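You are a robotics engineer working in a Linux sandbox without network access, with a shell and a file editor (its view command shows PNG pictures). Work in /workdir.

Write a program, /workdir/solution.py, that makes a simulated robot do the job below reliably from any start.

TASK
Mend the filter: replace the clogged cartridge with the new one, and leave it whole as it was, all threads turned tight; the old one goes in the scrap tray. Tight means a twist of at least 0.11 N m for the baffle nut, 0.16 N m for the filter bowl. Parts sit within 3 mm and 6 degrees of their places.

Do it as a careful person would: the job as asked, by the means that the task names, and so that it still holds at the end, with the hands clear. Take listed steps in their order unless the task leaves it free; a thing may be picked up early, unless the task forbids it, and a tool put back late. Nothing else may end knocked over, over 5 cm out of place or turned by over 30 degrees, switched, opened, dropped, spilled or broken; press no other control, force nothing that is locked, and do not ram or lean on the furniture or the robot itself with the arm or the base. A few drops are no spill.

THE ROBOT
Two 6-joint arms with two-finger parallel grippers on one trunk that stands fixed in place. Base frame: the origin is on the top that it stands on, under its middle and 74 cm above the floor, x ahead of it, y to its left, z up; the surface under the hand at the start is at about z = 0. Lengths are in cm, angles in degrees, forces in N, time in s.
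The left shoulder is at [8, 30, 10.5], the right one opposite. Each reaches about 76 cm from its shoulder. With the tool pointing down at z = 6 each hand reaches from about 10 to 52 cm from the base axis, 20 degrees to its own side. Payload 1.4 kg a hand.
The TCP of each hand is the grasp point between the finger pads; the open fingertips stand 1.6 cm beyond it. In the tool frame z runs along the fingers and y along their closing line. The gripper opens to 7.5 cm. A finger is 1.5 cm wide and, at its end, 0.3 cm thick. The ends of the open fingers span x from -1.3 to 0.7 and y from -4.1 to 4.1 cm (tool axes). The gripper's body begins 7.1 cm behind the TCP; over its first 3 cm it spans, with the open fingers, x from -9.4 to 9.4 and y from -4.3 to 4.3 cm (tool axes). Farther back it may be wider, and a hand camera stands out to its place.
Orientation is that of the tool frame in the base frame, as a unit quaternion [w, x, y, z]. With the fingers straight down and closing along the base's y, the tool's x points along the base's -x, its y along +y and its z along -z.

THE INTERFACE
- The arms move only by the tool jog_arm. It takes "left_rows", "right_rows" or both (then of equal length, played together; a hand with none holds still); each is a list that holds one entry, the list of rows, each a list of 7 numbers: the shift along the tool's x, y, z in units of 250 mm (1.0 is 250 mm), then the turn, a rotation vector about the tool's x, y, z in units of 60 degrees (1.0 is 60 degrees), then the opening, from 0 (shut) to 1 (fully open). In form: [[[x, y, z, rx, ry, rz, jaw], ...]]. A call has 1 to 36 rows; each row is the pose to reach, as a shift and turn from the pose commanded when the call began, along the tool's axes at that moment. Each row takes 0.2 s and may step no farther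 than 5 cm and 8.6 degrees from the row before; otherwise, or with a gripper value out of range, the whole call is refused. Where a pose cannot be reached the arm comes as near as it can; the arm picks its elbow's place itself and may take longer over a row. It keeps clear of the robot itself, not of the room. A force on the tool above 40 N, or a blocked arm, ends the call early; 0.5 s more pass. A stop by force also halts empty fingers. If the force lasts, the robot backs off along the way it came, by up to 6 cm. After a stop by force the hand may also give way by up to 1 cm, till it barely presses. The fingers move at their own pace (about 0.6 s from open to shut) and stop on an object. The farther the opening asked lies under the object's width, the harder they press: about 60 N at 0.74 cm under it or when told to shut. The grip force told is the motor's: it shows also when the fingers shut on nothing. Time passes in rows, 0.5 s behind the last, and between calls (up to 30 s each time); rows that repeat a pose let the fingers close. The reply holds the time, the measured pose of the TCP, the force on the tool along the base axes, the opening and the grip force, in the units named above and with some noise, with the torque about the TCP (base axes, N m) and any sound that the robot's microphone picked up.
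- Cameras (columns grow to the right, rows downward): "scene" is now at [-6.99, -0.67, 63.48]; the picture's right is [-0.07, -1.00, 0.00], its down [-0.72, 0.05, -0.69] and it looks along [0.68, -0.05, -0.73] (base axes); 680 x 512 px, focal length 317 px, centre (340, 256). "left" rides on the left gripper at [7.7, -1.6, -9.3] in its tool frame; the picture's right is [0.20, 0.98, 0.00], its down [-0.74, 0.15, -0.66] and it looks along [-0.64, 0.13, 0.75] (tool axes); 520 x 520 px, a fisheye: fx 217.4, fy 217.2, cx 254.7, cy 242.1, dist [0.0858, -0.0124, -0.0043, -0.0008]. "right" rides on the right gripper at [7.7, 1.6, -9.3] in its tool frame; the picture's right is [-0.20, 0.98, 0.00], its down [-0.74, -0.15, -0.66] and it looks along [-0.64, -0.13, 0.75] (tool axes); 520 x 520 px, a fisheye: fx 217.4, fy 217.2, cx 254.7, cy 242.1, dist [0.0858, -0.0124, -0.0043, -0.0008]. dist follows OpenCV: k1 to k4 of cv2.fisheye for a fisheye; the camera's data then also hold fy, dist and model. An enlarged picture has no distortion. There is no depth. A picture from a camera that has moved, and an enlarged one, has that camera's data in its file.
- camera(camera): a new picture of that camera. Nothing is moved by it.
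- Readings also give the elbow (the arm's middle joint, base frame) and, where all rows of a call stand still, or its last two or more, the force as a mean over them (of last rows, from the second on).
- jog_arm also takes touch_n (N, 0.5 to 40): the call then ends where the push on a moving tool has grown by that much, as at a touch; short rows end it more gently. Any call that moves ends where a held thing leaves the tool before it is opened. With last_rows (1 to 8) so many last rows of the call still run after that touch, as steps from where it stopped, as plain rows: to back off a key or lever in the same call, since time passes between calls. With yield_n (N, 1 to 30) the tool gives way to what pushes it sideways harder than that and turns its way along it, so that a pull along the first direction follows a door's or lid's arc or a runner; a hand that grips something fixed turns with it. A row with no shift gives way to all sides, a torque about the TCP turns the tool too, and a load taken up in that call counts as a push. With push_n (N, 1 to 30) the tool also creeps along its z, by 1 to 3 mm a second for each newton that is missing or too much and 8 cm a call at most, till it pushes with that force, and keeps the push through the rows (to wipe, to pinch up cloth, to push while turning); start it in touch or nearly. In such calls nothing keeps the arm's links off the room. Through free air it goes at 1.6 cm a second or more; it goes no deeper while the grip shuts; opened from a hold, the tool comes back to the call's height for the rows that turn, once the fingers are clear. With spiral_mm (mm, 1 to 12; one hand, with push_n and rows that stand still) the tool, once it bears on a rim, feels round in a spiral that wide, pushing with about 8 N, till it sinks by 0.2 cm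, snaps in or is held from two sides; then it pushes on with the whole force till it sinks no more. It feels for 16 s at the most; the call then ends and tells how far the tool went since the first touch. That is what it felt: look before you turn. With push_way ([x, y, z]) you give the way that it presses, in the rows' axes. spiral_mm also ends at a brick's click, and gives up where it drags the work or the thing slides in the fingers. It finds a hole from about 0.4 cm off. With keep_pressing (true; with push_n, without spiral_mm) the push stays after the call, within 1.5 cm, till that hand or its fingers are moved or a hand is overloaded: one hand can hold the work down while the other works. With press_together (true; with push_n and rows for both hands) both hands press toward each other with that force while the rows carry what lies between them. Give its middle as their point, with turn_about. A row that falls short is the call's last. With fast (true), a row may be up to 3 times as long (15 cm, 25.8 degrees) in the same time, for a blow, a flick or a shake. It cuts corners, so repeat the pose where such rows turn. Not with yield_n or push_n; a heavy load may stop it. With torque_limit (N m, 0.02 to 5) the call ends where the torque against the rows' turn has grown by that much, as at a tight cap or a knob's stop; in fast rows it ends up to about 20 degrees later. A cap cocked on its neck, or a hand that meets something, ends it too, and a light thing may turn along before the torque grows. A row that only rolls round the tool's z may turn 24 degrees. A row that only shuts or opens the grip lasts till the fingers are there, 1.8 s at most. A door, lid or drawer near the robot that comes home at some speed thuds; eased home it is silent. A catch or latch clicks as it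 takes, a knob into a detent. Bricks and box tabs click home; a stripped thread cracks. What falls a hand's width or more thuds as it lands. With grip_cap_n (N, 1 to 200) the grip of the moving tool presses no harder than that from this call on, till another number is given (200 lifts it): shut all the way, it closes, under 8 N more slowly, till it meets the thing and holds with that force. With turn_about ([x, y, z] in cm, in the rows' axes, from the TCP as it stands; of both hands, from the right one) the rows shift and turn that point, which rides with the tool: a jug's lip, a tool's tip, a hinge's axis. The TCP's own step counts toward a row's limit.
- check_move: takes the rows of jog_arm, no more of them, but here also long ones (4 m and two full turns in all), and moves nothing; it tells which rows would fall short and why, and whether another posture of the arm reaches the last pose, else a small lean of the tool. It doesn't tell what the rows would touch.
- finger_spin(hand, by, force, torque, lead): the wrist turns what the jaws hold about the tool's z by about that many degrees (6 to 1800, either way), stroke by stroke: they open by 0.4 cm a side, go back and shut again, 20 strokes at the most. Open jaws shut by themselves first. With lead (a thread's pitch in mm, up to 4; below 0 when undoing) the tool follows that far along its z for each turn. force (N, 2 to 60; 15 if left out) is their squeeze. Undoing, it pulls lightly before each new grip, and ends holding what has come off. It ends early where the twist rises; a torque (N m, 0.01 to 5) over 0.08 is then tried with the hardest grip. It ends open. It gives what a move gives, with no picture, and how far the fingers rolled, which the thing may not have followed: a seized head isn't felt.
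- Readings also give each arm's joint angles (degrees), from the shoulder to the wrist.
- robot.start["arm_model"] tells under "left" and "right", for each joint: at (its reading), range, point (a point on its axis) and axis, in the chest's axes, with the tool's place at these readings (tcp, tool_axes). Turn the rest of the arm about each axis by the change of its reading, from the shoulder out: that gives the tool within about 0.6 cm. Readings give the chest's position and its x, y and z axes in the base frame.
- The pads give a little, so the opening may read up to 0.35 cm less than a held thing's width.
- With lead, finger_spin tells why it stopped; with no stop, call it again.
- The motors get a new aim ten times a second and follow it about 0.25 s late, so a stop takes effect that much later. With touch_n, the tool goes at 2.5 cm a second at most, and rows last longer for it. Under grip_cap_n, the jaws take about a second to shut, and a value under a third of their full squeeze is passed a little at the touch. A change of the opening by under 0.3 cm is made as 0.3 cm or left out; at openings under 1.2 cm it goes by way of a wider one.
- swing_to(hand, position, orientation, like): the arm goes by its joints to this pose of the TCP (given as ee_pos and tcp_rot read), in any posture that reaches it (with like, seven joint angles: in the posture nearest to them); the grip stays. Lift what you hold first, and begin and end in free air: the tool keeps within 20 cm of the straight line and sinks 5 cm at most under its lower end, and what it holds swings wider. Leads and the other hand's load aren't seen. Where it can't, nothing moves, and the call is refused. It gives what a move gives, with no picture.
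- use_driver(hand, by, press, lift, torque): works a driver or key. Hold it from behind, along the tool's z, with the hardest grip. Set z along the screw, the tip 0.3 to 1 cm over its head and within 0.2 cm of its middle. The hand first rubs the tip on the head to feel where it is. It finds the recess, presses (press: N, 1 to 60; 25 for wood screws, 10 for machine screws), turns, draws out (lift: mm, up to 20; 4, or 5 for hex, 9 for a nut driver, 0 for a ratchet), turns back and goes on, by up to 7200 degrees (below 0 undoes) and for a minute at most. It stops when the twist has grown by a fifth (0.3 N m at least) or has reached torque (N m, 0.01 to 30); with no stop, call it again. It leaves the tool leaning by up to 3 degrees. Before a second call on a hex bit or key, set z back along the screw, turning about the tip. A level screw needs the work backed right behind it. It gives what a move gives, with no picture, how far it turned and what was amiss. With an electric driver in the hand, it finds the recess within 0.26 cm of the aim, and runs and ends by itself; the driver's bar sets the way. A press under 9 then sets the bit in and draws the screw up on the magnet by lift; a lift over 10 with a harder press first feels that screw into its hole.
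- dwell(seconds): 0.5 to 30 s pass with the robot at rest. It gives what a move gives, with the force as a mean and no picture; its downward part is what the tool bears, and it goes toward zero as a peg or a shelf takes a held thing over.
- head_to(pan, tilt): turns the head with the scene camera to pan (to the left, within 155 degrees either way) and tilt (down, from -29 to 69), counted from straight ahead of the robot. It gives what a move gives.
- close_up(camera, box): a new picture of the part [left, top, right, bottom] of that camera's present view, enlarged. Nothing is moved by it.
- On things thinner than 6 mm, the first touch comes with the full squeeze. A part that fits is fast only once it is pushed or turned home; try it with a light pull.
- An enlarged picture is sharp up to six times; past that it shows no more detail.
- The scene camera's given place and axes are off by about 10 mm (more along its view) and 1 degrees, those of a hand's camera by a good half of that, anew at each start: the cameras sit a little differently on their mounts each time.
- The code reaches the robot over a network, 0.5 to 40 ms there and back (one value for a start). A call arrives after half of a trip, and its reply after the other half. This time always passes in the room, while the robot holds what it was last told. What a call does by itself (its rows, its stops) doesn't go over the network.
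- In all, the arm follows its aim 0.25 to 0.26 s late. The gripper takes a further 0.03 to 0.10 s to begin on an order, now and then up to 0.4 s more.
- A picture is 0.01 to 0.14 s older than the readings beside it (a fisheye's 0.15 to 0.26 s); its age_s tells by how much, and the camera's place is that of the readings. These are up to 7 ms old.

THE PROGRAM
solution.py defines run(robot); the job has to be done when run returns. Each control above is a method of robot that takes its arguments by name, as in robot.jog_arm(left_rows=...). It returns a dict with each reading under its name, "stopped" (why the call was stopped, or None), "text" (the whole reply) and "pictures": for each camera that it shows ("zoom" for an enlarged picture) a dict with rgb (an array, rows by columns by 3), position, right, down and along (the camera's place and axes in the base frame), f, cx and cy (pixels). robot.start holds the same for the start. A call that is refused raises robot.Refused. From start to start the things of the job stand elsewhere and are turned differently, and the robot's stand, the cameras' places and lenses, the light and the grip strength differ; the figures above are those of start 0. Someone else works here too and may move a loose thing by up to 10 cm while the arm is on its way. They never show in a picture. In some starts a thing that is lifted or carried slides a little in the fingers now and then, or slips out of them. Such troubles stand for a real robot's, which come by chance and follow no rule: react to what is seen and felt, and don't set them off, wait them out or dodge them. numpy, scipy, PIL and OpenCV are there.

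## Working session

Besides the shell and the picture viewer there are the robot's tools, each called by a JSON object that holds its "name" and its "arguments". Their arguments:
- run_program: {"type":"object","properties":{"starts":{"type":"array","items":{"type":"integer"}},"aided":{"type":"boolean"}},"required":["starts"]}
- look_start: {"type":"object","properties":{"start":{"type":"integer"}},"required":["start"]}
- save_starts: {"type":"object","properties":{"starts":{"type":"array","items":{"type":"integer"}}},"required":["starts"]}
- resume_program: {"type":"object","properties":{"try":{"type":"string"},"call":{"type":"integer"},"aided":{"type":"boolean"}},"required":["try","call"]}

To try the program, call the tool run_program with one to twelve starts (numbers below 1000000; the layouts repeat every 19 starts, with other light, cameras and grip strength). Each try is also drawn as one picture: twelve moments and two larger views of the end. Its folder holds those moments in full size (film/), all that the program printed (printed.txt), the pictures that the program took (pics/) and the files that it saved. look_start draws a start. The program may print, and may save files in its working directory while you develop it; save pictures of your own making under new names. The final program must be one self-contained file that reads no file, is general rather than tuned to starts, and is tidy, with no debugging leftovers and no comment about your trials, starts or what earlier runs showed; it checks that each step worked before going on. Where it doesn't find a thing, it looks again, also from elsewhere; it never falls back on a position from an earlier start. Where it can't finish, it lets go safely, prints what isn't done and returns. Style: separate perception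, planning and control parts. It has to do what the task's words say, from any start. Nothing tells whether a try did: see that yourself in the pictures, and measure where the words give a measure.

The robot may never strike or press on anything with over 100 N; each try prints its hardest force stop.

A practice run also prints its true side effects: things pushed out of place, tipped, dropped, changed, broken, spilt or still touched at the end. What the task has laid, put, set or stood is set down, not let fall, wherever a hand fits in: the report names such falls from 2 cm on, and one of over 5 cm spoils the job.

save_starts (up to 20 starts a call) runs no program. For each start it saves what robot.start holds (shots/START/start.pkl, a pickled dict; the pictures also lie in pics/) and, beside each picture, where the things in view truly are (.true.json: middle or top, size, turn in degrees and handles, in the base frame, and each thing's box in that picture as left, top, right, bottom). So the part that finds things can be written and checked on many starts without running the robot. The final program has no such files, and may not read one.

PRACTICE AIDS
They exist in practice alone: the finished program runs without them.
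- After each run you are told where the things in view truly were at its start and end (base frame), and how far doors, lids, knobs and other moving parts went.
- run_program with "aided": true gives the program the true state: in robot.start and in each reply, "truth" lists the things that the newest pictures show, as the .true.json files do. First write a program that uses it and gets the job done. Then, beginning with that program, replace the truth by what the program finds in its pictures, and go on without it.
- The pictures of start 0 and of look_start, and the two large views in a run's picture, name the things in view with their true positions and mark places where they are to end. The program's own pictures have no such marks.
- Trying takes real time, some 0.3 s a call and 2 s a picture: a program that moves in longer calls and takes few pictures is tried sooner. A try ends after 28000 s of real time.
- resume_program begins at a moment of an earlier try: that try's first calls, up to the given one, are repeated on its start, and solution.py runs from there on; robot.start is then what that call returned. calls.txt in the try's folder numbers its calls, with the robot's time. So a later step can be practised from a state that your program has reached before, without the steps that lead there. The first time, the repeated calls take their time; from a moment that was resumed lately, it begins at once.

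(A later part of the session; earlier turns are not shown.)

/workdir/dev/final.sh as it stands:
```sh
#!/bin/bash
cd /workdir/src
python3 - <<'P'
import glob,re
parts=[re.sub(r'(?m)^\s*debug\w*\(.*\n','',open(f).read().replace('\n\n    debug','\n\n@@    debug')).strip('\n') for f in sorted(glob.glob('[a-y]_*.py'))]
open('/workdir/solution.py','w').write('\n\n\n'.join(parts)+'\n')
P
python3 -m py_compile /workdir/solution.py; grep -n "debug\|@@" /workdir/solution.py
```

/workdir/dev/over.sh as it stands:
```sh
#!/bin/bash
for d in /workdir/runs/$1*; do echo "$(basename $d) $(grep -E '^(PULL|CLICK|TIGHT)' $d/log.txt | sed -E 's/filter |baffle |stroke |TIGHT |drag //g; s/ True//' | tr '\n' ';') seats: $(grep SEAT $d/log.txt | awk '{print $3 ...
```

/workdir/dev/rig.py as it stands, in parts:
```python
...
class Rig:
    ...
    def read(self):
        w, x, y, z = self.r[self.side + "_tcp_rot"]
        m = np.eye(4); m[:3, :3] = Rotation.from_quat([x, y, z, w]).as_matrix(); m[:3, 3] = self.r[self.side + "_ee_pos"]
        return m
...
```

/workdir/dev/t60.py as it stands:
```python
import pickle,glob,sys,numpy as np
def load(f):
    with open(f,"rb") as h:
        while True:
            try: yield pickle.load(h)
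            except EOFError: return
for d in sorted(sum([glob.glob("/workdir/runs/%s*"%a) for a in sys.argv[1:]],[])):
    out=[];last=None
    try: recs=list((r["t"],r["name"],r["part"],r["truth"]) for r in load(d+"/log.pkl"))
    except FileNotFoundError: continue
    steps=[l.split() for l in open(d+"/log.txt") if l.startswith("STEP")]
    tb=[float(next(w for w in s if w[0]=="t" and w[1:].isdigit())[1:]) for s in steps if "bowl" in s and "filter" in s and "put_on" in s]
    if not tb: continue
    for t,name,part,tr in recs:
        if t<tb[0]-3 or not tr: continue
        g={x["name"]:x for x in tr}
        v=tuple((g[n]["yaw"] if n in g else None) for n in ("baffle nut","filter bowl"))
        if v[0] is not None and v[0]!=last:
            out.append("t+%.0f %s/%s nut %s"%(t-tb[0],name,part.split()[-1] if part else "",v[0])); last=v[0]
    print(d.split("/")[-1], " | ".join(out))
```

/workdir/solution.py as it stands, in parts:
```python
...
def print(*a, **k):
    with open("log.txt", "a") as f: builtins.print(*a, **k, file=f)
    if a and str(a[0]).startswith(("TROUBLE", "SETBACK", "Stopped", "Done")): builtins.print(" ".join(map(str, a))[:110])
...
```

{"name": "run_program", "arguments": {"starts": [94,95,96,97,98,99,100,101,102,103,104,105], "aided": true}}

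```text
start 94: the program ran to its end; ended at 1184 s after 596 calls; force stops 0; side effects: none; picture: runs/057_start94/film.png
truly, at the start (base frame, cm): cartridge middle [30.7, 18.1, 2.5], turned 152.0 degrees; baffle nut middle [34.0, 4.0, 9.0], turned -90.0 degrees; filter bowl middle [34.0, 4.0, 9.0], turned -90.0 degrees; bowl guard middle [34.0, 4.0, 7.9], turned -90.0 degrees; scrap tray top [38.5, -13.5, 1.2], turned -90.0 degrees; scrap tray middle [38.5, -13.5, 2.2], turned -90.0 degrees; yellow cloth middle [26.6, -43.0, 1.7], its own corners [[36.7, -40.4, 0.8], [34.6, -48.5, 0.1], [21.4, -46.5, 0.1], [21.7, -32.9, 0.1]], 29% lying open; grey t-shirt middle [30.7, 51.7, 4.4], its own corners (two of the hem, then the upper outer ends) [[31.6, 42.3, 0.4], [28.8, 52.7, 0.2], [43.6, 43.6, 1.2], [24.8, 44.8, 0.1]], the middle of its top edge [34.0, 62.7, 0.4], 12% lying open; filter leaflet middle [58.3, 9.3, 13.3], turned -90.0 degrees; filter head middle [34.0, 4.0, 5.2], turned -90.0 degrees; filter service board middle [34.0, 4.0, 1.0], turned -90.0 degrees
truly, at the end (base frame, cm): cartridge middle [34.1, 3.9, 6.6], turned 133.0 degrees; baffle nut middle [34.0, 4.0, 9.0], turned 75.0 degrees; filter bowl middle [34.0, 4.0, 9.0], turned 94.0 degrees; bowl guard middle [34.0, 4.0, 7.9], turned -89.0 degrees; clogged cartridge middle [38.2, -13.6, 2.9], turned -130.0 degrees; scrap tray top [38.5, -13.5, 1.2], turned -90.0 degrees; yellow cloth middle [26.6, -43.0, 1.7], its own corners [[36.7, -40.4, 0.8], [34.6, -48.5, 0.1], [21.4, -46.5, 0.1], [21.7, -32.9, 0.1]], 29% lying open; grey t-shirt middle [30.7, 51.7, 4.4], its own corners (two of the hem, then the upper outer ends) [[31.6, 42.3, 0.4], [28.8, 52.7, 0.2],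 [43.6, 43.6, 1.2], [24.8, 44.8, 0.1]], the middle of its top edge [34.0, 62.7, 0.4], 12% lying open; scrap tray middle [38.5, -13.5, 2.2], turned -90.0 degrees; filter head middle [34.0, 4.0, 5.2], turned -91.0 degrees; filter service board middle [34.0, 4.0, 1.0], turned -90.0 degrees; filter leaflet middle [58.3, 9.3, 13.3], turned -90.0 degrees
Done: the filter is mended.

start 95: the program ran to its end; ended at 1194 s after 621 calls; force stops 0; side effects: none; picture: runs/057_start95/film.png
truly, at the start (base frame, cm): cartridge middle [31.7, -8.8, 2.5], turned -68.0 degrees; baffle nut middle [34.0, -1.0, 9.0], turned -90.0 degrees; filter bowl middle [34.0, -1.0, 9.0], turned -90.0 degrees; bowl guard middle [34.0, -1.0, 7.9], turned -90.0 degrees; scrap tray top [37.8, 9.0, 1.2], turned 4.0 degrees; grey t-shirt middle [30.7, 46.7, 4.4], its own corners (two of the hem, then the upper outer ends) [[31.6, 37.3, 0.4], [28.8, 47.7, 0.2], [43.6, 38.6, 1.2], [24.8, 39.8, 0.1]], the middle of its top edge [34.0, 57.7, 0.4], 12% lying open; scrap tray middle [37.8, 9.0, 2.2], turned 4.0 degrees; yellow cloth middle [26.6, -48.0, 1.7], its own corners [[36.7, -45.4, 0.8], [34.6, -53.5, 0.1], [21.4, -51.5, 0.1], [21.7, -37.9, 0.1]], 29% lying open; filter head middle [34.0, -1.0, 5.2], turned -90.0 degrees; filter leaflet middle [58.8, -4.7, 13.3], turned -90.0 degrees; filter service board middle [34.0, -1.0, 1.0], turned -90.0 degrees
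truly, at the end (base frame, cm): cartridge middle [33.9, -1.1, 6.6], turned -45.0 degrees; baffle nut middle [34.0, -1.0, 9.0], turned 76.0 degrees; filter bowl middle [34.0, -1.0, 9.0], turned 76.0 degrees; bowl guard middle [34.0, -1.0, 7.9], turned -89.0 degrees; clogged cartridge middle [37.8, 9.0, 2.9], turned -118.0 degrees; scrap tray top [37.8, 9.0, 1.2], turned 4.0 degrees; grey t-shirt middle [30.7, 46.7, 4.4], its own corners (two of the hem, then the upper outer ends) [[31.6, 37.3, 0.4], [28.8, 47.7, 0.2], [43.6, 38.6, 1.2], [24.8, 39.8, 0.1]], the middle of its top edge [34.0, 57.7, 0.4], 12% lying open; yellow cloth middle [26.6, -48.0, 1.7], its own corners [[36.7, -45.4, 0.8], [34.6, -53.5, 0.1], [21.4, -51.5, 0.1], [21.7, -37.9, 0.1]], 29% lying open; scrap tray middle [37.8, 9.0, 2.2], turned 4.0 degrees; filter head middle [34.0, -1.0, 5.2], turned -91.0 degrees; filter service board middle [34.0, -1.0, 1.0], turned -90.0 degrees; folded grey t-shirt middle [15.4, 73.1, 2.9], turned -89.0 degrees
Done: the filter is mended.

start 96: the program ran to its end; ended at 1172 s after 596 calls; force stops 0; side effects: none; picture: runs/057_start96/film.png
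truly, at the start (base frame, cm): cartridge middle [29.5, 12.0, 2.5], turned -21.0 degrees; baffle nut middle [29.0, 4.0, 9.0], turned -90.0 degrees; filter bowl middle [29.0, 4.0, 9.0], turned -90.0 degrees; bowl guard middle [29.0, 4.0, 7.9], turned -90.0 degrees; scrap tray top [33.5, -13.5, 1.2], turned -90.0 degrees; scrap tray middle [33.5, -13.5, 2.2], turned -90.0 degrees; yellow cloth middle [21.6, -43.0, 1.7], its own corners [[31.7, -40.4, 0.8], [29.6, -48.5, 0.1], [16.4, -46.5, 0.1], [16.7, -32.9, 0.1]], 29% lying open; filter leaflet middle [53.1, 6.9, 13.3], turned -87.0 degrees; grey t-shirt middle [25.7, 51.7, 4.4], its own corners (two of the hem, then the upper outer ends) [[26.6, 42.3, 0.4], [23.8, 52.7, 0.2], [38.6, 43.6, 1.2], [19.8, 44.8, 0.1]], the middle of its top edge [29.0, 62.7, 0.4], 12% lying open; filter head middle [29.0, 4.0, 5.2], turned -90.0 degrees; filter service board middle [29.0, 4.0, 1.0], turned -90.0 degrees
truly, at the end (base frame, cm): cartridge middle [29.0, 3.9, 6.6], turned 18.0 degrees; baffle nut middle [29.0, 4.0, 9.0], turned 76.0 degrees; filter bowl middle [29.0, 4.0, 9.0], turned 84.0 degrees; bowl guard middle [29.0, 4.0, 7.9], turned -88.0 degrees; clogged cartridge middle [33.4, -13.6, 2.9], turned -145.0 degrees; scrap tray top [33.5, -13.5, 1.2], turned -90.0 degrees; yellow cloth middle [21.6, -43.0, 1.7], its own corners [[31.7, -40.4, 0.8], [29.6, -48.5, 0.1], [16.4, -46.5, 0.1], [16.7, -32.9, 0.1]], 29% lying open; grey t-shirt middle [25.7, 51.7, 4.4], its own corners (two of the hem, then the upper outer ends) [[26.6, 42.3, 0.4], [23.8, 52.7, 0.2], [38.6, 43.6, 1.2], [19.8, 44.8, 0.1]], the middle of its top edge [29.0, 62.7, 0.4], 12% lying open; scrap tray middle [33.5, -13.5, 2.2], turned -90.0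 degrees; filter head middle [29.0, 4.0, 5.2], turned -91.0 degrees; filter service board middle [29.0, 4.0, 1.0], turned -90.0 degrees; filter leaflet middle [53.1, 6.9, 13.3], turned -87.0 degrees
Done: the filter is mended.

start 97: the program ran to its end; ended at 1249 s after 642 calls; force stops 0; side effects: none; picture: runs/057_start97/film.png
truly, at the start (base frame, cm): cartridge middle [40.6, 22.6, 2.5], turned -75.0 degrees; baffle nut middle [34.0, 14.0, 9.0], turned -90.0 degrees; filter bowl middle [34.0, 14.0, 9.0], turned -90.0 degrees; bowl guard middle [34.0, 14.0, 7.9], turned -90.0 degrees; clogged cartridge middle [34.0, 14.0, 6.6], turned -90.0 degrees; scrap tray top [38.5, -3.5, 1.2], turned -90.0 degrees; yellow cloth middle [26.6, -33.0, 1.7], its own corners [[36.7, -30.4, 0.8], [34.6, -38.5, 0.1], [21.4, -36.5, 0.1], [21.7, -22.9, 0.1]], 29% lying open; filter head middle [34.0, 14.0, 5.2], turned -90.0 degrees; filter service board middle [34.0, 14.0, 1.0], turned -90.0 degrees; scrap tray middle [38.5, -3.5, 2.2], turned -90.0 degrees; filter leaflet middle [60.6, 9.4, 13.3], turned -91.0 degrees; grey t-shirt middle [30.7, 61.7, 4.4], its own corners (two of the hem, then the upper outer ends) [[31.6, 52.3, 0.4], [28.8, 62.7, 0.2], [43.6, 53.6, 1.2], [24.8, 54.8, 0.1]], the middle of its top edge [34.0, 72.7, 0.4], 12% lying open
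truly, at the end (base frame, cm): cartridge middle [34.0, 14.0, 6.6], turned -174.0 degrees; baffle nut middle [34.0, 14.0, 9.0], turned 41.0 degrees; filter bowl middle [34.0, 14.0, 9.0], turned 55.0 degrees; bowl guard middle [34.0, 14.0, 7.9], turned -89.0 degrees; clogged cartridge middle [38.5, -3.4, 2.9], turned -63.0 degrees; scrap tray top [38.5, -3.5, 1.2], turned -90.0 degrees; yellow cloth middle [26.6, -33.0, 1.7], its own corners [[36.7, -30.4, 0.8], [34.6, -38.5, 0.1], [21.4, -36.5, 0.1], [21.7, -22.9, 0.1]], 29% lying open; filter head middle [34.0, 14.0, 5.2], turned -91.0 degrees; filter service board middle [34.0, 14.0, 1.0], turned -90.0 degrees; grey t-shirt middle [30.7, 61.7, 4.4], its own corners (two of the hem, then the upper outer ends) [[31.6, 52.3, 0.4], [28.8, 62.7, 0.2], [43.6, 53.6, 1.2], [24.8, 54.8, 0.1]], the middle of its top edge [34.0, 72.7, 0.4], 12% lying open; filter leaflet middle [60.6, 9.4, 13.3], turned -91.0 degrees; scrap tray middle [38.5, -3.5, 2.2], turned -90.0 degrees
Done: the filter is mended.

start 98: the program ran to its end; ended at 1213 s after 623 calls; force stops 0; side effects: none; picture: runs/057_start98/film.png
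truly, at the start (base frame, cm): cartridge middle [36.1, 12.8, 2.5], turned -68.0 degrees; baffle nut middle [34.0, 4.0, 9.0], turned -90.0 degrees; filter bowl middle [34.0, 4.0, 9.0], turned -90.0 degrees; bowl guard middle [34.0, 4.0, 7.9], turned -90.0 degrees; scrap tray top [38.5, -13.5, 1.2], turned -90.0 degrees; scrap tray middle [38.5, -13.5, 2.2], turned -90.0 degrees; yellow cloth middle [26.6, -43.0, 1.7], its own corners [[36.7, -40.4, 0.8], [34.6, -48.5, 0.1], [21.4, -46.5, 0.1], [21.7, -32.9, 0.1]], 29% lying open; grey t-shirt middle [30.7, 51.7, 4.4], its own corners (two of the hem, then the upper outer ends) [[31.6, 42.3, 0.4], [28.8, 52.7, 0.2], [43.6, 43.6, 1.2], [24.8, 44.8, 0.1]], the middle of its top edge [34.0, 62.7, 0.4], 12% lying open; filter head middle [34.0, 4.0, 5.2], turned -90.0 degrees; filter service board middle [34.0, 4.0, 1.0], turned -90.0 degrees; filter leaflet middle [60.2, -1.9, 13.3], turned -95.0 degrees
truly, at the end (base frame, cm): cartridge middle [34.1, 4.0, 6.6], turned -143.0 degrees; baffle nut middle [34.0, 4.0, 9.0], turned 69.0 degrees; filter bowl middle [34.0, 4.0, 9.0], turned 86.0 degrees; bowl guard middle [34.0, 4.0, 7.9], turned -88.0 degrees; clogged cartridge middle [38.3, -13.4, 2.9], turned -142.0 degrees; scrap tray top [38.5, -13.5, 1.2], turned -90.0 degrees; yellow cloth middle [26.6, -43.0, 1.7], its own corners [[36.7, -40.4, 0.8], [34.6, -48.5, 0.1], [21.4, -46.5, 0.1], [21.7, -32.9, 0.1]], 29% lying open; grey t-shirt middle [30.7, 51.7, 4.4], its own corners (two of the hem, then the upper outer ends) [[31.6, 42.3, 0.4], [28.8, 52.7, 0.2], [43.6, 43.6, 1.2], [24.8, 44.8, 0.1]], the middle of its top edge [34.0, 62.7, 0.4], 12% lying open; scrap tray middle [38.5, -13.5, 2.2], turned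 -90.0 degrees; filter head middle [34.0, 4.0, 5.2], turned -91.0 degrees; filter service board middle [34.0, 4.0, 1.0], turned -90.0 degrees
Done: the filter is mended.

start 99: the program ran to its end; ended at 1213 s after 620 calls; force stops 0; side effects: none; picture: runs/057_start99/film.png
truly, at the start (base frame, cm): cartridge middle [29.8, 14.2, 2.5], turned -107.0 degrees; baffle nut middle [34.0, -1.0, 9.0], turned -90.0 degrees; filter bowl middle [34.0, -1.0, 9.0], turned -90.0 degrees; bowl guard middle [34.0, -1.0, 7.9], turned -90.0 degrees; scrap tray top [38.5, -18.5, 1.2], turned -90.0 degrees; scrap tray middle [38.5, -18.5, 2.2], turned -90.0 degrees; grey t-shirt middle [30.7, 46.7, 4.4], its own corners (two of the hem, then the upper outer ends) [[31.6, 37.3, 0.4], [28.8, 47.7, 0.2], [43.6, 38.6, 1.2], [24.8, 39.8, 0.1]], the middle of its top edge [34.0, 57.7, 0.4], 12% lying open; yellow cloth middle [26.6, -48.0, 1.7], its own corners [[36.7, -45.4, 0.8], [34.6, -53.5, 0.1], [21.4, -51.5, 0.1], [21.7, -37.9, 0.1]], 29% lying open; filter leaflet middle [60.0, -6.9, 13.3], turned -86.0 degrees; filter head middle [34.0, -1.0, 5.2], turned -90.0 degrees; filter service board middle [34.0, -1.0, 1.0], turned -90.0 degrees
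truly, at the end (base frame, cm): cartridge middle [34.0, -1.1, 6.6], turned -124.0 degrees; baffle nut middle [34.0, -1.1, 9.0], turned 20.0 degrees; filter bowl middle [34.0, -1.1, 9.0], turned 122.0 degrees; bowl guard middle [34.0, -1.1, 7.9], turned -90.0 degrees; clogged cartridge middle [38.4, -18.6, 2.9], turned -131.0 degrees; scrap tray top [38.5, -18.5, 1.2], turned -90.0 degrees; grey t-shirt middle [30.7, 46.7, 4.4], its own corners (two of the hem, then the upper outer ends) [[31.6, 37.3, 0.4], [28.8, 47.7, 0.2], [43.6, 38.6, 1.2], [24.8, 39.8, 0.1]], the middle of its top edge [34.0, 57.7, 0.4], 12% lying open; yellow cloth middle [26.6, -48.0, 1.7], its own corners [[36.7, -45.4, 0.8], [34.6, -53.5, 0.1], [21.4, -51.5, 0.1], [21.7, -37.9, 0.1]], 29% lying open; scrap tray middle [38.5, -18.5, 2.2], turned -90.0 degrees; filter head middle [34.0, -1.1, 5.2], turned -91.0 degrees; filter service board middle [34.0, -1.0, 1.0], turned -90.0 degrees; filter leaflet middle [60.0, -6.9, 13.3], turned -86.0 degrees
SETBACK the filter bowl slipped out of the fingers t974
SETBACK lost filter bowl t974
Done: the filter is mended.

start 100: the program ran to its end; ended at 1169 s after 608 calls; force stops 0; side effects: none; picture: runs/057_start100/film.png
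truly, at the start (base frame, cm): cartridge middle [30.3, 26.2, 2.5], turned 45.0 degrees; baffle nut middle [34.0, 14.0, 9.0], turned -90.0 degrees; filter bowl middle [34.0, 14.0, 9.0], turned -90.0 degrees; bowl guard middle [34.0, 14.0, 7.9], turned -90.0 degrees; clogged cartridge middle [34.0, 14.0, 6.6], turned -90.0 degrees; scrap tray top [38.5, -3.5, 1.2], turned -90.0 degrees; yellow cloth middle [26.6, -33.0, 1.7], its own corners [[36.7, -30.4, 0.8], [34.6, -38.5, 0.1], [21.4, -36.5, 0.1], [21.7, -22.9, 0.1]], 29% lying open; filter head middle [34.0, 14.0, 5.2], turned -90.0 degrees; filter service board middle [34.0, 14.0, 1.0], turned -90.0 degrees; filter leaflet middle [58.2, 7.7, 13.3], turned -93.0 degrees; scrap tray middle [38.5, -3.5, 2.2], turned -90.0 degrees; grey t-shirt middle [30.7, 61.7, 4.4], its own corners (two of the hem, then the upper outer ends) [[31.6, 52.3, 0.4], [28.8, 62.7, 0.2], [43.6, 53.6, 1.2], [24.8, 54.8, 0.1]], the middle of its top edge [34.0, 72.7, 0.4], 12% lying open
truly, at the end (base frame, cm): cartridge middle [34.0, 14.0, 6.6], turned 33.0 degrees; baffle nut middle [34.0, 14.0, 9.0], turned 69.0 degrees; filter bowl middle [34.0, 14.0, 9.0], turned 91.0 degrees; bowl guard middle [34.0, 14.0, 7.9], turned -89.0 degrees; clogged cartridge middle [38.4, -3.5, 2.9], turned -61.0 degrees; scrap tray top [38.5, -3.5, 1.2], turned -90.0 degrees; yellow cloth middle [26.6, -33.0, 1.7], its own corners [[36.7, -30.4, 0.8], [34.6, -38.5, 0.1], [21.4, -36.5, 0.1], [21.7, -22.9, 0.1]], 29% lying open; grey t-shirt middle [30.7, 61.7, 4.4], its own corners (two of the hem, then the upper outer ends) [[31.6, 52.3, 0.4], [28.8, 62.7, 0.2], [43.6, 53.6, 1.2], [24.8, 54.8, 0.1]], the middle of its top edge [34.0, 72.7, 0.4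], 12% lying open; filter head middle [34.0, 14.0, 5.2], turned -91.0 degrees; filter service board middle [34.0, 14.0, 1.0], turned -90.0 degrees; scrap tray middle [38.5, -3.5, 2.2], turned -90.0 degrees; filter leaflet middle [58.2, 7.7, 13.3], turned -93.0 degrees
Done: the filter is mended.

start 101: the program ran to its end; ended at 1216 s after 618 calls; force stops 0; side effects: none; picture: runs/057_start101/film.png
truly, at the start (base frame, cm): cartridge middle [36.8, 20.2, 2.5], turned -144.0 degrees; baffle nut middle [34.0, 4.0, 9.0], turned -90.0 degrees; filter bowl middle [34.0, 4.0, 9.0], turned -90.0 degrees; bowl guard middle [34.0, 4.0, 7.9], turned -90.0 degrees; scrap tray top [38.5, -13.5, 1.2], turned -90.0 degrees; scrap tray middle [38.5, -13.5, 2.2], turned -90.0 degrees; yellow cloth middle [26.6, -43.0, 1.7], its own corners [[36.7, -40.4, 0.8], [34.6, -48.5, 0.1], [21.4, -46.5, 0.1], [21.7, -32.9, 0.1]], 29% lying open; grey t-shirt middle [30.7, 51.7, 4.4], its own corners (two of the hem, then the upper outer ends) [[31.6, 42.3, 0.4], [28.8, 52.7, 0.2], [43.6, 43.6, 1.2], [24.8, 44.8, 0.1]], the middle of its top edge [34.0, 62.7, 0.4], 12% lying open; filter head middle [34.0, 4.0, 5.2], turned -90.0 degrees; filter service board middle [34.0, 4.0, 1.0], turned -90.0 degrees; filter leaflet middle [56.6, -0.9, 13.3], turned -89.0 degrees
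truly, at the end (base frame, cm): cartridge middle [34.0, 4.0, 6.6], turned -171.0 degrees; baffle nut middle [34.0, 4.0, 9.0], turned 77.0 degrees; filter bowl middle [34.0, 4.0, 9.0], turned 94.0 degrees; bowl guard middle [34.0, 4.0, 7.9], turned -89.0 degrees; clogged cartridge middle [39.4, -13.6, 2.9], turned -126.0 degrees; scrap tray top [38.5, -13.5, 1.2], turned -90.0 degrees; yellow cloth middle [26.6, -43.0, 1.7], its own corners [[36.7, -40.4, 0.8], [34.6, -48.5, 0.1], [21.4, -46.5, 0.1], [21.7, -32.9, 0.1]], 29% lying open; grey t-shirt middle [30.7, 51.7, 4.4], its own corners (two of the hem, then the upper outer ends) [[31.6, 42.3, 0.4], [28.8, 52.7, 0.2], [43.6, 43.6, 1.2], [24.8, 44.8, 0.1]], the middle of its top edge [34.0, 62.7, 0.4], 12% lying open; scrap tray middle [38.5, -13.5, 2.2], turned -90.0 degrees; filter head middle [34.0, 4.0, 5.2], turned -91.0 degrees; filter service board middle [34.0, 4.0, 1.0], turned -90.0 degrees
SETBACK the filter bowl slipped out of the fingers t985
SETBACK lost filter bowl t985
Done: the filter is mended.

start 102: the program ran to its end; ended at 1216 s after 621 calls; force stops 0; side effects: none; picture: runs/057_start102/film.png
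truly, at the start (base frame, cm): cartridge middle [26.5, 16.0, 2.5], turned 137.0 degrees; baffle nut middle [29.0, 4.0, 9.0], turned -90.0 degrees; filter bowl middle [29.0, 4.0, 9.0], turned -90.0 degrees; bowl guard middle [29.0, 4.0, 7.9], turned -90.0 degrees; scrap tray top [33.5, -13.5, 1.2], turned -90.0 degrees; scrap tray middle [33.5, -13.5, 2.2], turned -90.0 degrees; yellow cloth middle [21.6, -43.0, 1.7], its own corners [[31.7, -40.4, 0.8], [29.6, -48.5, 0.1], [16.4, -46.5, 0.1], [16.7, -32.9, 0.1]], 29% lying open; filter leaflet middle [51.5, -4.9, 13.3], turned -90.0 degrees; grey t-shirt middle [25.7, 51.7, 4.4], its own corners (two of the hem, then the upper outer ends) [[26.6, 42.3, 0.4], [23.8, 52.7, 0.2], [38.6, 43.6, 1.2], [19.8, 44.8, 0.1]], the middle of its top edge [29.0, 62.7, 0.4], 12% lying open; filter head middle [29.0, 4.0, 5.2], turned -90.0 degrees; filter service board middle [29.0, 4.0, 1.0], turned -90.0 degrees
truly, at the end (base frame, cm): cartridge middle [29.0, 4.0, 6.6], turned 149.0 degrees; baffle nut middle [29.0, 4.0, 9.0], turned 65.0 degrees; filter bowl middle [29.0, 4.0, 9.0], turned 89.0 degrees; bowl guard middle [29.0, 4.0, 7.9], turned -90.0 degrees; clogged cartridge middle [33.3, -13.6, 2.9], turned -147.0 degrees; scrap tray top [33.5, -13.5, 1.2], turned -90.0 degrees; yellow cloth middle [21.6, -43.0, 1.7], its own corners [[31.7, -40.4, 0.8], [29.6, -48.5, 0.1], [16.4, -46.5, 0.1], [16.7, -32.9, 0.1]], 29% lying open; grey t-shirt middle [25.7, 51.7, 4.4], its own corners (two of the hem, then the upper outer ends) [[26.6, 42.3, 0.4], [23.8, 52.7, 0.2], [38.6, 43.6, 1.2], [19.8, 44.8, 0.1]], the middle of its top edge [29.0, 62.7, 0.4], 12% lying open; scrap tray middle [33.5, -13.5, 2.2], turned -90.0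 degrees; filter head middle [29.0, 4.0, 5.2], turned -91.0 degrees; filter leaflet middle [51.5, -4.9, 13.3], turned -90.0 degrees; filter service board middle [29.0, 4.0, 1.0], turned -90.0 degrees
Done: the filter is mended.

start 103: the program ran to its end; ended at 1188 s after 605 calls; force stops 0; side effects: none; picture: runs/057_start103/film.png
truly, at the start (base frame, cm): cartridge middle [33.9, 17.4, 2.5], turned -106.0 degrees; baffle nut middle [34.0, 4.0, 9.0], turned -90.0 degrees; filter bowl middle [34.0, 4.0, 9.0], turned -90.0 degrees; bowl guard middle [34.0, 4.0, 7.9], turned -90.0 degrees; scrap tray top [38.5, -13.5, 1.2], turned -90.0 degrees; scrap tray middle [38.5, -13.5, 2.2], turned -90.0 degrees; yellow cloth middle [26.6, -43.0, 1.7], its own corners [[36.7, -40.4, 0.8], [34.6, -48.5, 0.1], [21.4, -46.5, 0.1], [21.7, -32.9, 0.1]], 29% lying open; grey t-shirt middle [30.7, 51.7, 4.4], its own corners (two of the hem, then the upper outer ends) [[31.6, 42.3, 0.4], [28.8, 52.7, 0.2], [43.6, 43.6, 1.2], [24.8, 44.8, 0.1]], the middle of its top edge [34.0, 62.7, 0.4], 12% lying open; filter head middle [34.0, 4.0, 5.2], turned -90.0 degrees; filter service board middle [34.0, 4.0, 1.0], turned -90.0 degrees; filter leaflet middle [60.5, 3.1, 13.3], turned -95.0 degrees
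truly, at the end (base frame, cm): cartridge middle [34.0, 3.9, 6.6], turned 145.0 degrees; baffle nut middle [34.0, 4.0, 9.0], turned 57.0 degrees; filter bowl middle [34.0, 4.0, 9.0], turned 86.0 degrees; bowl guard middle [34.0, 4.0, 7.9], turned -90.0 degrees; clogged cartridge middle [38.3, -13.4, 2.9], turned -144.0 degrees; scrap tray top [38.5, -13.5, 1.2], turned -90.0 degrees; yellow cloth middle [26.6, -43.0, 1.7], its own corners [[36.7, -40.4, 0.8], [34.6, -48.5, 0.1], [21.4, -46.5, 0.1], [21.7, -32.9, 0.1]], 29% lying open; grey t-shirt middle [30.7, 51.7, 4.4], its own corners (two of the hem, then the upper outer ends) [[31.6, 42.3, 0.4], [28.8, 52.7, 0.2], [43.6, 43.6, 1.2], [24.8, 44.8, 0.1]], the middle of its top edge [34.0, 62.7, 0.4], 12% lying open; scrap tray middle [38.5, -13.5, 2.2], turned -90.0 degrees; filter head middle [34.0, 4.0, 5.2], turned -91.0 degrees; filter service board middle [34.0, 4.0, 1.0], turned -90.0 degrees
Done: the filter is mended.

start 104: the program ran to its end; ended at 1163 s after 581 calls; force stops 0; side effects: none; picture: runs/057_start104/film.png
truly, at the start (base frame, cm): cartridge middle [35.8, -2.8, 2.5], turned -113.0 degrees; baffle nut middle [29.0, 4.0, 9.0], turned -90.0 degrees; filter bowl middle [29.0, 4.0, 9.0], turned -90.0 degrees; bowl guard middle [29.0, 4.0, 7.9], turned -90.0 degrees; scrap tray top [33.5, -13.5, 1.2], turned -90.0 degrees; scrap tray middle [33.5, -13.5, 2.2], turned -90.0 degrees; yellow cloth middle [21.6, -43.0, 1.7], its own corners [[31.7, -40.4, 0.8], [29.6, -48.5, 0.1], [16.4, -46.5, 0.1], [16.7, -32.9, 0.1]], 29% lying open; filter leaflet middle [52.2, -6.7, 13.3], turned -91.0 degrees; grey t-shirt middle [25.7, 51.7, 4.4], its own corners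 (two of the hem, then the upper outer ends) [[26.6, 42.3, 0.4], [23.8, 52.7, 0.2], [38.6, 43.6, 1.2], [19.8, 44.8, 0.1]], the middle of its top edge [29.0, 62.7, 0.4], 12% lying open; filter head middle [29.0, 4.0, 5.2], turned -90.0 degrees; filter service board middle [29.0, 4.0, 1.0], turned -90.0 degrees
truly, at the end (base frame, cm): cartridge middle [29.0, 4.0, 6.6], turned 160.0 degrees; baffle nut middle [29.0, 4.0, 9.0], turned 67.0 degrees; filter bowl middle [29.0, 4.0, 9.0], turned 87.0 degrees; bowl guard middle [29.0, 4.0, 7.9], turned -87.0 degrees; clogged cartridge middle [33.2, -13.5, 2.9], turned -146.0 degrees; scrap tray top [33.5, -13.5, 1.2], turned -90.0 degrees; yellow cloth middle [21.6, -43.0, 1.7], its own corners [[31.7, -40.4, 0.8], [29.6, -48.5, 0.1], [16.4, -46.5, 0.1], [16.7, -32.9, 0.1]], 29% lying open; grey t-shirt middle [25.7, 51.7, 4.4], its own corners (two of the hem, then the upper outer ends) [[26.6, 42.3, 0.4], [23.8, 52.7, 0.2], [38.6, 43.6, 1.2], [19.8, 44.8, 0.1]], the middle of its top edge [29.0, 62.7, 0.4], 12% lying open; scrap tray middle [33.5, -13.5, 2.2], turned -90.0 degrees; filter head middle [29.0, 4.0, 5.2], turned -91.0 degrees; filter leaflet middle [52.2, -6.7, 13.3], turned -91.0 degrees; filter service board middle [29.0, 4.0, 1.0], turned -90.0 degrees
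Done: the filter is mended.

start 105: the program ran to its end; ended at 1245 s after 644 calls; force stops 0; side effects: none; picture: runs/057_start105/film.png
truly, at the start (base frame, cm): cartridge middle [31.1, 16.1, 2.5], turned 132.0 degrees; baffle nut middle [34.0, -1.0, 9.0], turned -90.0 degrees; filter bowl middle [34.0, -1.0, 9.0], turned -90.0 degrees; bowl guard middle [34.0, -1.0, 7.9], turned -90.0 degrees; scrap tray top [38.5, -18.5, 1.2], turned -90.0 degrees; scrap tray middle [38.5, -18.5, 2.2], turned -90.0 degrees; grey t-shirt middle [30.7, 46.7, 4.4], its own corners (two of the hem, then the upper outer ends) [[31.6, 37.3, 0.4], [28.8, 47.7, 0.2], [43.6, 38.6, 1.2], [24.8, 39.8, 0.1]], the middle of its top edge [34.0, 57.7, 0.4], 12% lying open; yellow cloth middle [26.6, -48.0, 1.7], its own corners [[36.7, -45.4, 0.8], [34.6, -53.5, 0.1], [21.4, -51.5, 0.1], [21.7, -37.9, 0.1]], 29% lying open; filter leaflet middle [57.0, 6.3, 13.3], turned -92.0 degrees; filter head middle [34.0, -1.0, 5.2], turned -90.0 degrees; filter service board middle [34.0, -1.0, 1.0], turned -90.0 degrees
truly, at the end (base frame, cm): cartridge middle [34.1, -1.1, 6.6], turned 107.0 degrees; baffle nut middle [34.0, -1.1, 9.0], turned 73.0 degrees; filter bowl middle [34.0, -1.1, 9.0], turned 91.0 degrees; bowl guard middle [34.0, -1.1, 7.9], turned -93.0 degrees; clogged cartridge middle [38.3, -18.6, 2.9], turned -122.0 degrees; scrap tray top [38.5, -18.5, 1.2], turned -90.0 degrees; grey t-shirt middle [30.7, 46.7, 4.4], its own corners (two of the hem, then the upper outer ends) [[31.6, 37.3, 0.4], [28.8, 47.7, 0.2], [43.6, 38.6, 1.2], [24.8, 39.8, 0.1]], the middle of its top edge [34.0, 57.7, 0.4], 12% lying open; yellow cloth middle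 [26.6, -48.0, 1.7], its own corners [[36.7, -45.4, 0.8], [34.6, -53.5, 0.1], [21.4, -51.5, 0.1], [21.7, -37.9, 0.1]], 29% lying open; scrap tray middle [38.5, -18.5, 2.2], turned -90.0 degrees; filter head middle [34.0, -1.1, 5.2], turned -91.0 degrees; filter service board middle [34.0, -1.0, 1.0], turned -90.0 degrees; folded grey t-shirt middle [15.4, 73.1, 2.9], turned -89.0 degrees; folded grey t-shirt middle [15.9, 73.7, 1.0], turned -91.0 degrees; filter leaflet middle [57.0, 6.3, 13.3], turned -92.0 degrees
SETBACK the bowl guard has slid to the fingertips t1148
Done: the filter is mended.
```

```bash
cd /workdir; dev/over.sh 057; python3 dev/t60.py 057; python3 dev/t62.py 057
```

```text
057_start100 PULL 8;nut 18 +95 Tz 0.39 0.03;bowl 9 +61 Tz 0.33 0.04;CLICK 7; seats: 1 2 3 1  slides:  low:  search: 2 setb: 0 t1168
057_start101 PULL 18;nut 18 +82 Tz 0.38 0.03;bowl 9 +62 Tz 0.34 0.06;CLICK 13; seats: 1 4 1 1  slides:  low:  search: 3 setb: 2 t1216
057_start102 PULL 12;nut 18 +87 Tz 0.39 0.03;bowl 9 +59 Tz 0.35 0.04;CLICK 9; seats: 1 4 1 3  slides:  low:  search: 2 setb: 0 t1216
057_start103 PULL 18;nut 18 +97 Tz 0.4 0.03;bowl 9 +69 Tz 0.38 0.04;CLICK 13; seats: 1 2 1 3  slides:  low:  search: 2 setb: 0 t1188
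057_start104 PULL 16;nut 18 +78 Tz 0.41 0.02;bowl 9 +57 Tz 0.34 0.04;CLICK 11; seats: 1 2 1 1  slides:  low:  search: 3 setb: 0 t1163
057_start105 PULL 12;nut 18 +83 Tz 0.39 0.04;bowl 9 +64 Tz 0.32 0.04;CLICK 9; seats: 3 2 1 3  slides: guard-1.98 guard-0.33  low:  search: 2 setb: 1 t1245
057_start94 PULL 16;nut 18 +81 Tz 0.41 0.04;bowl 9 +64 Tz 0.33 0.04;CLICK 13; seats: 1 2 1 1  slides:  low:  search: 2 setb: 0 t1184
057_start95 PULL 10;nut 18 +77 Tz 0.38 0.03;bowl 9 +72 Tz 0.34 0.04;CLICK 13; seats: 1 2 1 1  slides:  low:  search: 2 setb: 0 t1194
057_start96 PULL 20;nut 18 +78 Tz 0.38 0.02;bowl 9 +68 Tz 0.51 0.04;CLICK 17; seats: 1 2 1 1  slides:  low: cartridge0.28 cartridge0.25  search: 2 setb: 0 t1172
057_start97 PULL 16;nut 18 +66 Tz 0.37 0.02;bowl 9 +66 Tz 0.36 0.04;CLICK 19; seats: 1 4 1 1  slides:  low:  search: 3 setb: 0 t1249
057_start98 PULL 14;nut 18 +88 Tz 0.42 0.02;bowl 9 +68 Tz 0.56 0.04;CLICK 9; seats: 2 4 1 1  slides:  low:  search: 2 setb: 0 t1213
057_start99 PULL 14;nut 18 +86 Tz 0.43 0.04;bowl 9 +60 Tz 0.33 0.04;CLICK 15; seats: 1 2 1 1  slides: guard-0.29  low:  search: 4 setb: 2 t1213
057_start100 t+0 confirm/nut nut 68.0 | t+242 confirm/guard nut 69.0
057_start101 t+-0 confirm/nut nut 77.0 | t+141 confirm/bowl nut 76.0 | t+242 confirm/guard nut 77.0
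057_start102 t+0 confirm/nut nut 65.0
057_start103 t+0 confirm/nut nut 56.0 | t+242 confirm/guard nut 57.0
057_start104 t+0 confirm/nut nut 67.0
057_start105 t+0 confirm/nut nut 73.0
057_start94 t+-0 confirm/nut nut 74.0 | t+234 confirm/guard nut 75.0
057_start95 t+-0 confirm/nut nut 75.0 | t+38 confirm/bowl nut 76.0 | t+51 confirm/bowl nut 75.0 | t+256 confirm/guard nut 76.0
057_start96 t+0 confirm/nut nut 76.0
057_start97 t+-0 confirm/nut nut 40.0 | t+238 confirm/guard nut 41.0
057_start98 t+0 confirm/nut nut 69.0
057_start99 t+0 confirm/nut nut 19.0 | t+250 confirm/guard nut 20.0
057_start100 nut 0.39 release +0 later +1 | bowl 0.33 release +0 later +1
057_start101 nut 0.38 release +0 later +0 | bowl 0.34 release +0 later +1
057_start102 nut 0.39 release +0 later +0 | bowl 0.35 release +0 later +1
057_start103 nut 0.4 release +0 later +1 | bowl 0.38 release +0 later +0
057_start104 nut 0.41 release +0 later +0 | bowl 0.34 release +0 later +0
057_start105 nut 0.39 release +0 later +0 | bowl 0.32 release +0 later +1
057_start94 nut 0.41 release +0 later +1 | bowl 0.33 release +0 later +0
057_start95 nut 0.38 release +0 later +1 | bowl 0.34 release +0 later +1
057_start96 nut 0.38 release +0 later +0 | bowl 0.51 release +0 later +0
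057_start97 nut 0.37 release +0 later +1 | bowl 0.36 release +0 later +0
057_start98 nut 0.42 release +0 later +0 | bowl 0.56 release +0 later +0
057_start99 nut 0.43 release +0 later +1 | bowl 0.33 release +0 later +0
```

```bash
cd /workdir; dev/final.sh; wc solution.py; awk 'length>120{print FNR}' solution.py; cat src/b_view.py; python3 - <<'P'
import ast,re
s=open('/workdir/solution.py').read(); t=ast.parse(s)
names=[n.name for n in ast.walk(t) if isinstance(n,(ast.FunctionDef,ast.ClassDef))]
names+=[x.id for n in t.body if isinstance(n,ast.Assign) for x in n.targets if isinstance(x,ast.Name)]
names+=[a.asname or a.name for n in t.body if isinstance(n,(ast.Import,ast.ImportFrom)) for a in n.names]
print('unused:',[n for n in names if len(re.findall(r'\b'+re.escape(n)+r'\b',s))<2])
for f in ast.walk(t):
    if isinstance(f,ast.FunctionDef):
        st={n.id for n in ast.walk(f) if isinstance(n,ast.Name) and isinstance(n.ctx,ast.Store)}|{a.arg for a in f.args.args}
        ld={n.id for n in ast.walk(f) if isinstance(n,ast.Name) and isinstance(n.ctx,ast.Load)}
        u=st-ld-{'_','self','cls'}
        if u: print(f.name,u)
print(re.findall(r'.*(?:open\(|truth|pickle|print\().*',s))
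P
```

```text
 1687  9132 77835 solution.py

# -------------------------------------------------------------- perception

class View:
    """A picture with its camera's model and pose."""

    def __init__(self, picture, camera_pose=None):
        self.rgb = picture["rgb"]
        self.focal = np.array([picture["f"], picture.get("fy", picture["f"])])
        self.centre = np.array([picture["cx"], picture["cy"]]) - 0.5
        self.dist = picture.get("dist")
        axes = np.array([picture["right"], picture["down"], picture["along"]]).T
        self.told = pose(picture["position"], Rotation.from_matrix(axes).as_matrix())
        self.pose = self.told if camera_pose is None else camera_pose
        self.smooth = gaussian_filter(self.rgb.astype(np.float32), (0.8, 0.8, 0)) + 4
        self.hidden = cv2.dilate(np.uint8(self.smooth.max(axis=-1) < 10), np.ones((7, 7))) > 0
        self.board_colour = None

    def pixels(self, in_camera):
        if self.dist is None:
            flat = in_camera[..., :2] / np.maximum(in_camera[..., 2:], 1e-3)
        else:
            radius = np.hypot(in_camera[..., 0], in_camera[..., 1]) + 1e-9
            angle = np.arctan2(radius, in_camera[..., 2])
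            bend = np.polyval([*self.dist[::-1], 1.0], np.minimum(angle, 1.4) ** 2)
            flat = in_camera[..., :2] * (angle * bend / radius)[..., None]
        return flat * self.focal + self.centre

    def project(self, points, camera_pose=None):
        camera_pose = self.pose if camera_pose is None else camera_pose
        return self.pixels(transform(inverse(camera_pose), points))

    def sample(self, pixels):
        """Smoothed colours at these pixels; black outside the picture."""
        where = [pixels[..., 1], pixels[..., 0]]
        return np.stack([map_coordinates(self.smooth[..., c], where, order=1, cval=4.0)
                         for c in range(3)], axis=-1)

    def hide(self, points):
        """Leaves what lies behind the hull of these points out of all fits."""
        pixels = np.int32(np.round(np.clip(self.project(points), -4000, 4000)))
        self.hidden |= cv2.fillConvexPoly(np.zeros(self.hidden.shape, np.uint8), cv2.convexHull(pixels), 1) > 0

    def hide_fingers(self, tool, opening):
        for side in (-1, 1):
            sections = [[(x, side * (opening / 2 + y), z) for x in (back, 0.8) for y in (-0.05, thick)]
                        for z, back, thick in FINGER_SECTIONS]
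            for near, far in zip(sections, sections[1:]):
                self.hide(transform(tool, near + far))

    def measure_board_colour(self):
        pixels = self.project(plane_grid((0, 0), 10, 24, BOARD_TOP, 1.0).reshape(-1, 3))
        is_open = map_coordinates(self.hidden, pixels.T[::-1], order=0, cval=1) == 0
        return np.median(self.sample(pixels[is_open]), axis=0)

    @cached_property
    def tones(self):
        """How light and how warm each pixel is, compared with the board; NaN where hidden."""
        colours = self.smooth / self.board_colour
        tones = np.float32(np.stack([np.log(colours).mean(axis=-1), warmth(colours)], axis=-1))
        tones[self.hidden] = np.nan
        return tones

    def resample(self, points):
        """The picture as it falls on a grid of points."""
        pixels = self.project(points).astype(np.float32)
        return cv2.remap(self.smooth, pixels[..., 0], pixels[..., 1], cv2.INTER_LINEAR,
                         borderValue=(4, 4, 4))


def warmth(colours):
    """About 0 on the board, below -0.4 on the blue table, above 0.7 on the yellow tray."""
    return np.log(colours[..., 0] / colours[..., 2])


def plane_grid(centre, half_x, half_y, height, step):
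    x, y = np.meshgrid(np.arange(-half_x, half_x + step / 2, step),
                       np.arange(-half_y, half_y + step / 2, step), indexing="ij")
    return np.stack([centre[0] + x, centre[1] + y, np.full_like(x, height)], axis=-1)


def rectangle(half, height, step):
    """Points along the sides of a level rectangle, and the outward direction at each."""
    points, outward = [], []
    for axis, sign in product((0, 1), (-1, 1)):
        along = np.arange(-half[1 - axis] + step, half[1 - axis] - 0.8 * step, step)
        side = np.full((len(along), 3), height)
        side[:, axis], side[:, 1 - axis] = sign * half[axis], along
        points.append(side)
        outward.append(np.tile(sign * np.eye(3)[axis], (len(along), 1)))
    return np.vstack(points), np.vstack(outward)


def image_normals(view, points, outward, tangents):
    """Where edge points fall in the picture, and the outward normal of the edge there."""
    pixels = view.project(points)
    along = unit(view.project(points + 0.01 * tangents) - pixels)
    normals = np.c_[along[:, 1], -along[:, 0]]
    away = ((view.project(points + 0.01 * outward) - pixels) * normals).sum(axis=1)
    return pixels, normals * np.where(away < 0, -1.0, 1.0)[:, None]


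def peak_offsets(strength, offsets):
    """For each row: the offset of its highest peak, between samples, and that peak's height."""
    rows = np.arange(len(strength))
    best = strength[:, 1:-1].argmax(axis=1) + 1
    before, top, after = (strength[rows, best + k] for k in (-1, 0, 1))
    shift = 0.5 * (before - after) / np.minimum(before - 2 * top + after, -1e-6)
    is_peak = (before > 0) & (after > 0) & (top >= before) & (top >= after)
    return offsets[best] + np.clip(shift, -1, 1) * (offsets[1] - offsets[0]), top * is_peak


def robust_step(residuals, size, scale, stiffness):
    """One Gauss-Newton step that discounts outliers; also the residuals and the information."""
    now = residuals(np.zeros(size))
    slopes = np.array([(residuals(1e-4 * e) - now) / 1e-4 for e in np.eye(size)]).T
    weights = 1 / (1 + (now / scale) ** 2)
    information = slopes.T @ (slopes * weights[:, None]) + np.diag(stiffness)
    return -np.linalg.solve(information, slopes.T @ (weights * now)), now, information


def fit_edges(view, start, spans):
    """Fits the view's pose to the board's edges, which are sought so many pixels away in each round.

    Returns how many edge points agree (0 if too few), the pose and its covariance.
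    """
    view.pose = start
    points, outward = rectangle(BOARD_HALF, BOARD_TOP, 0.5)
    tangents = np.cross(UP, outward)
    for span in spans:
        pixels, normals = image_normals(view, points, outward, tangents)
        offsets = np.arange(-span - 4, span + 4.1, 0.5)
        colours = view.sample(pixels[:, None] + offsets[:, None] * normals[:, None])
        tint, lit = warmth(colours), colours.max(axis=-1) > 22
        inner, outer = tint[:, :-12], tint[:, 12:]
        is_rim = ((inner > -0.25) & (inner < 0.5) & (outer < inner - 0.22)
                  & lit[:, :-12] & lit[:, 12:])
        fall = (colours[:, 5:-7, 0] - colours[:, 7:-5, 0]) * is_rim
        found, height = peak_offsets(fall, offsets[6:-6])
        seen = (height > 4) & (np.convolve(height > 4, np.ones(7), "same") >= 5)    # lone points are seldom the board's
        if seen.sum() < 40:
            return 0, start, None
        targets = (pixels + found[:, None] * normals)[seen]

        def misses(step):
            moved = view.project(points[seen], nudged(view.pose, step))
            return ((moved - targets) * normals[seen]).sum(axis=1)

        for scale in (span / 2, span / 4, span / 8):
            step, miss, information = robust_step(misses, 6, scale, [1] * 3 + [100] * 3)
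            view.pose = nudged(view.pose, step)
    agreeing = (np.abs(miss) < 0.5).sum()
    if agreeing < max(40, 0.6 * seen.sum()):
        return 0, start, None
    return agreeing, view.pose, 0.5 ** 2 * np.linalg.inv(information)


def locate_camera(view, is_rough=False):
    """Sets the view's pose from the board's edges; a rough pose is tried from many sides.

    Returns the covariance of that pose, or None if the edges were not found.
    """
    guess = view.pose
    tries = [(guess, (8, 5, 3, 3)), (guess, (16, 10, 6, 4, 3, 3))]
    if is_rough:
        shifts = np.random.default_rng(0).normal(size=(24, 6)) * (1, 1, 0.4, 0.025, 0.025, 0.025)
        tries += [(nudged(guess, shift), (36, 24, 14, 8, 5, 3, 3)[k % 3:]) for k, shift in enumerate(shifts)]
    fits = [fit_edges(view, *start) for start in tries]
    fits = [fit for fit in fits if is_rough or distance_between(fit[1], guess) < 2.2]
    _, view.pose, covariance = max(fits, key=lambda fit: fit[0], default=(0, guess, None))
    return covariance


def find_board(view):
    """The board's pose in the robot's base frame, from a picture of the scene camera."""
    step, centre = 0.5, (36.0, 0.0)
    tint = np.clip(warmth(view.resample(plane_grid(centre, 40, 60, BOARD_TOP, step))), -0.5, -0.1)
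    points, outward = rectangle(BOARD_HALF, BOARD_TOP, 0.5)
    best = (-np.inf, None)
    for yaw in np.arange(-30, 31, 3):
        turn = rotation(np.radians(yaw) * UP)
        kernel = np.zeros((101, 131), np.float32)
        for side in (-1, 1):
            cells = np.round((points + side * outward) @ turn.T / step).astype(int)
            np.add.at(kernel, (cells[:, 0] + 50, cells[:, 1] + 65), -side)
        score = cv2.filter2D(tint, -1, kernel)
        i, j = np.unravel_index(score.argmax(), score.shape)
        if score[i, j] > best[0]:
            best = (score[i, j], pose([centre[0] - 40 + i * step, -60 + j * step, 0], turn))
    view.pose = inverse(best[1]) @ view.told
    if locate_camera(view, is_rough=True) is None:
        return None
    tilted = view.told @ inverse(view.pose)
    sight = tilted[:3, 3] - view.told[:3, 3]
    foot = view.told[:3, 3] - sight * view.told[2, 3] / sight[2]
    return pose(foot, rotation(np.arctan2(tilted[1, 0], tilted[0, 0]) * UP))


def find_camera_mount(view):
    """The hand camera's pose on the tool, from the tips of the open fingers.

    The view's pose must be the nominal mount.  Returns None if the tips do not agree.
    """
    camera, middle = view.pose[:3, 3], FINGERTIP * [1, 0, 1]
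    across = np.array([0.0, 1.0, 0.0])
    onward = np.cross(across, unit((middle - camera) * [1, 0, 1]))
    a, b = np.meshgrid(np.arange(-256, 256) * 0.025, np.arange(80, -88, -1) * 0.025)
    grid = middle + a[..., None] * across + b[..., None] * onward
    brightness = view.resample(grid).max(axis=-1)
    sights = []
    for half in (np.s_[:, :256], np.s_[:, 256:]):
        patch = brightness[half]
        level = (np.percentile(patch[-25:], 12) + np.median(patch[:70])) / 2
        for _ in range(2):
            dark = cv2.morphologyEx(np.uint8(patch < level), cv2.MORPH_OPEN, np.ones((5, 5)))
            count, labels = cv2.connectedComponents(dark)
            sizes = np.bincount(labels[-1], minlength=count)[1:]
            if not sizes.any():
                return None
            rows, columns = np.nonzero(labels == sizes.argmax() + 1)
            top = rows.min()
            tip, shank = rows < top + 8, (rows > top + 10) & (rows < top + 25)
            column = int(columns[tip].mean())
            if top < 15 or not shank.any() or not 15 <= column <= 240:
                return None
            level = (np.median(patch[rows[shank], columns[shank]])
                     + np.median(patch[top - 14:top - 5, column - 15:column + 15])) / 2
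        sights.append(unit(grid[half][rows[tip], columns[tip]].mean(axis=0) - camera))
    tips = [FINGERTIP * [1, -1, 1], FINGERTIP]
    crosswise = [np.eye(3) - np.outer(sight, sight) for sight in sights]
    place = np.linalg.solve(sum(crosswise), sum(m @ tip for m, tip in zip(crosswise, tips)))
    if np.linalg.norm(crosswise[0] @ (place - tips[0])) > 0.09 or np.linalg.norm(place - camera) > 3:
        return None
    return pose(place, view.pose[:3, :3])

unused: []
['        print(f"Stopped because {trouble}. Not done: {undone}.")', '        print("Done: the filter is mended.")']
```

```bash
cd /workdir; cp solution.py dev/solution_v7_final.py; rm -rf src_v7b; cp -r src src_v7; md5sum solution.py
```

```text
571e26c63a3d1c172f29d216f705dcdf  solution.py
```

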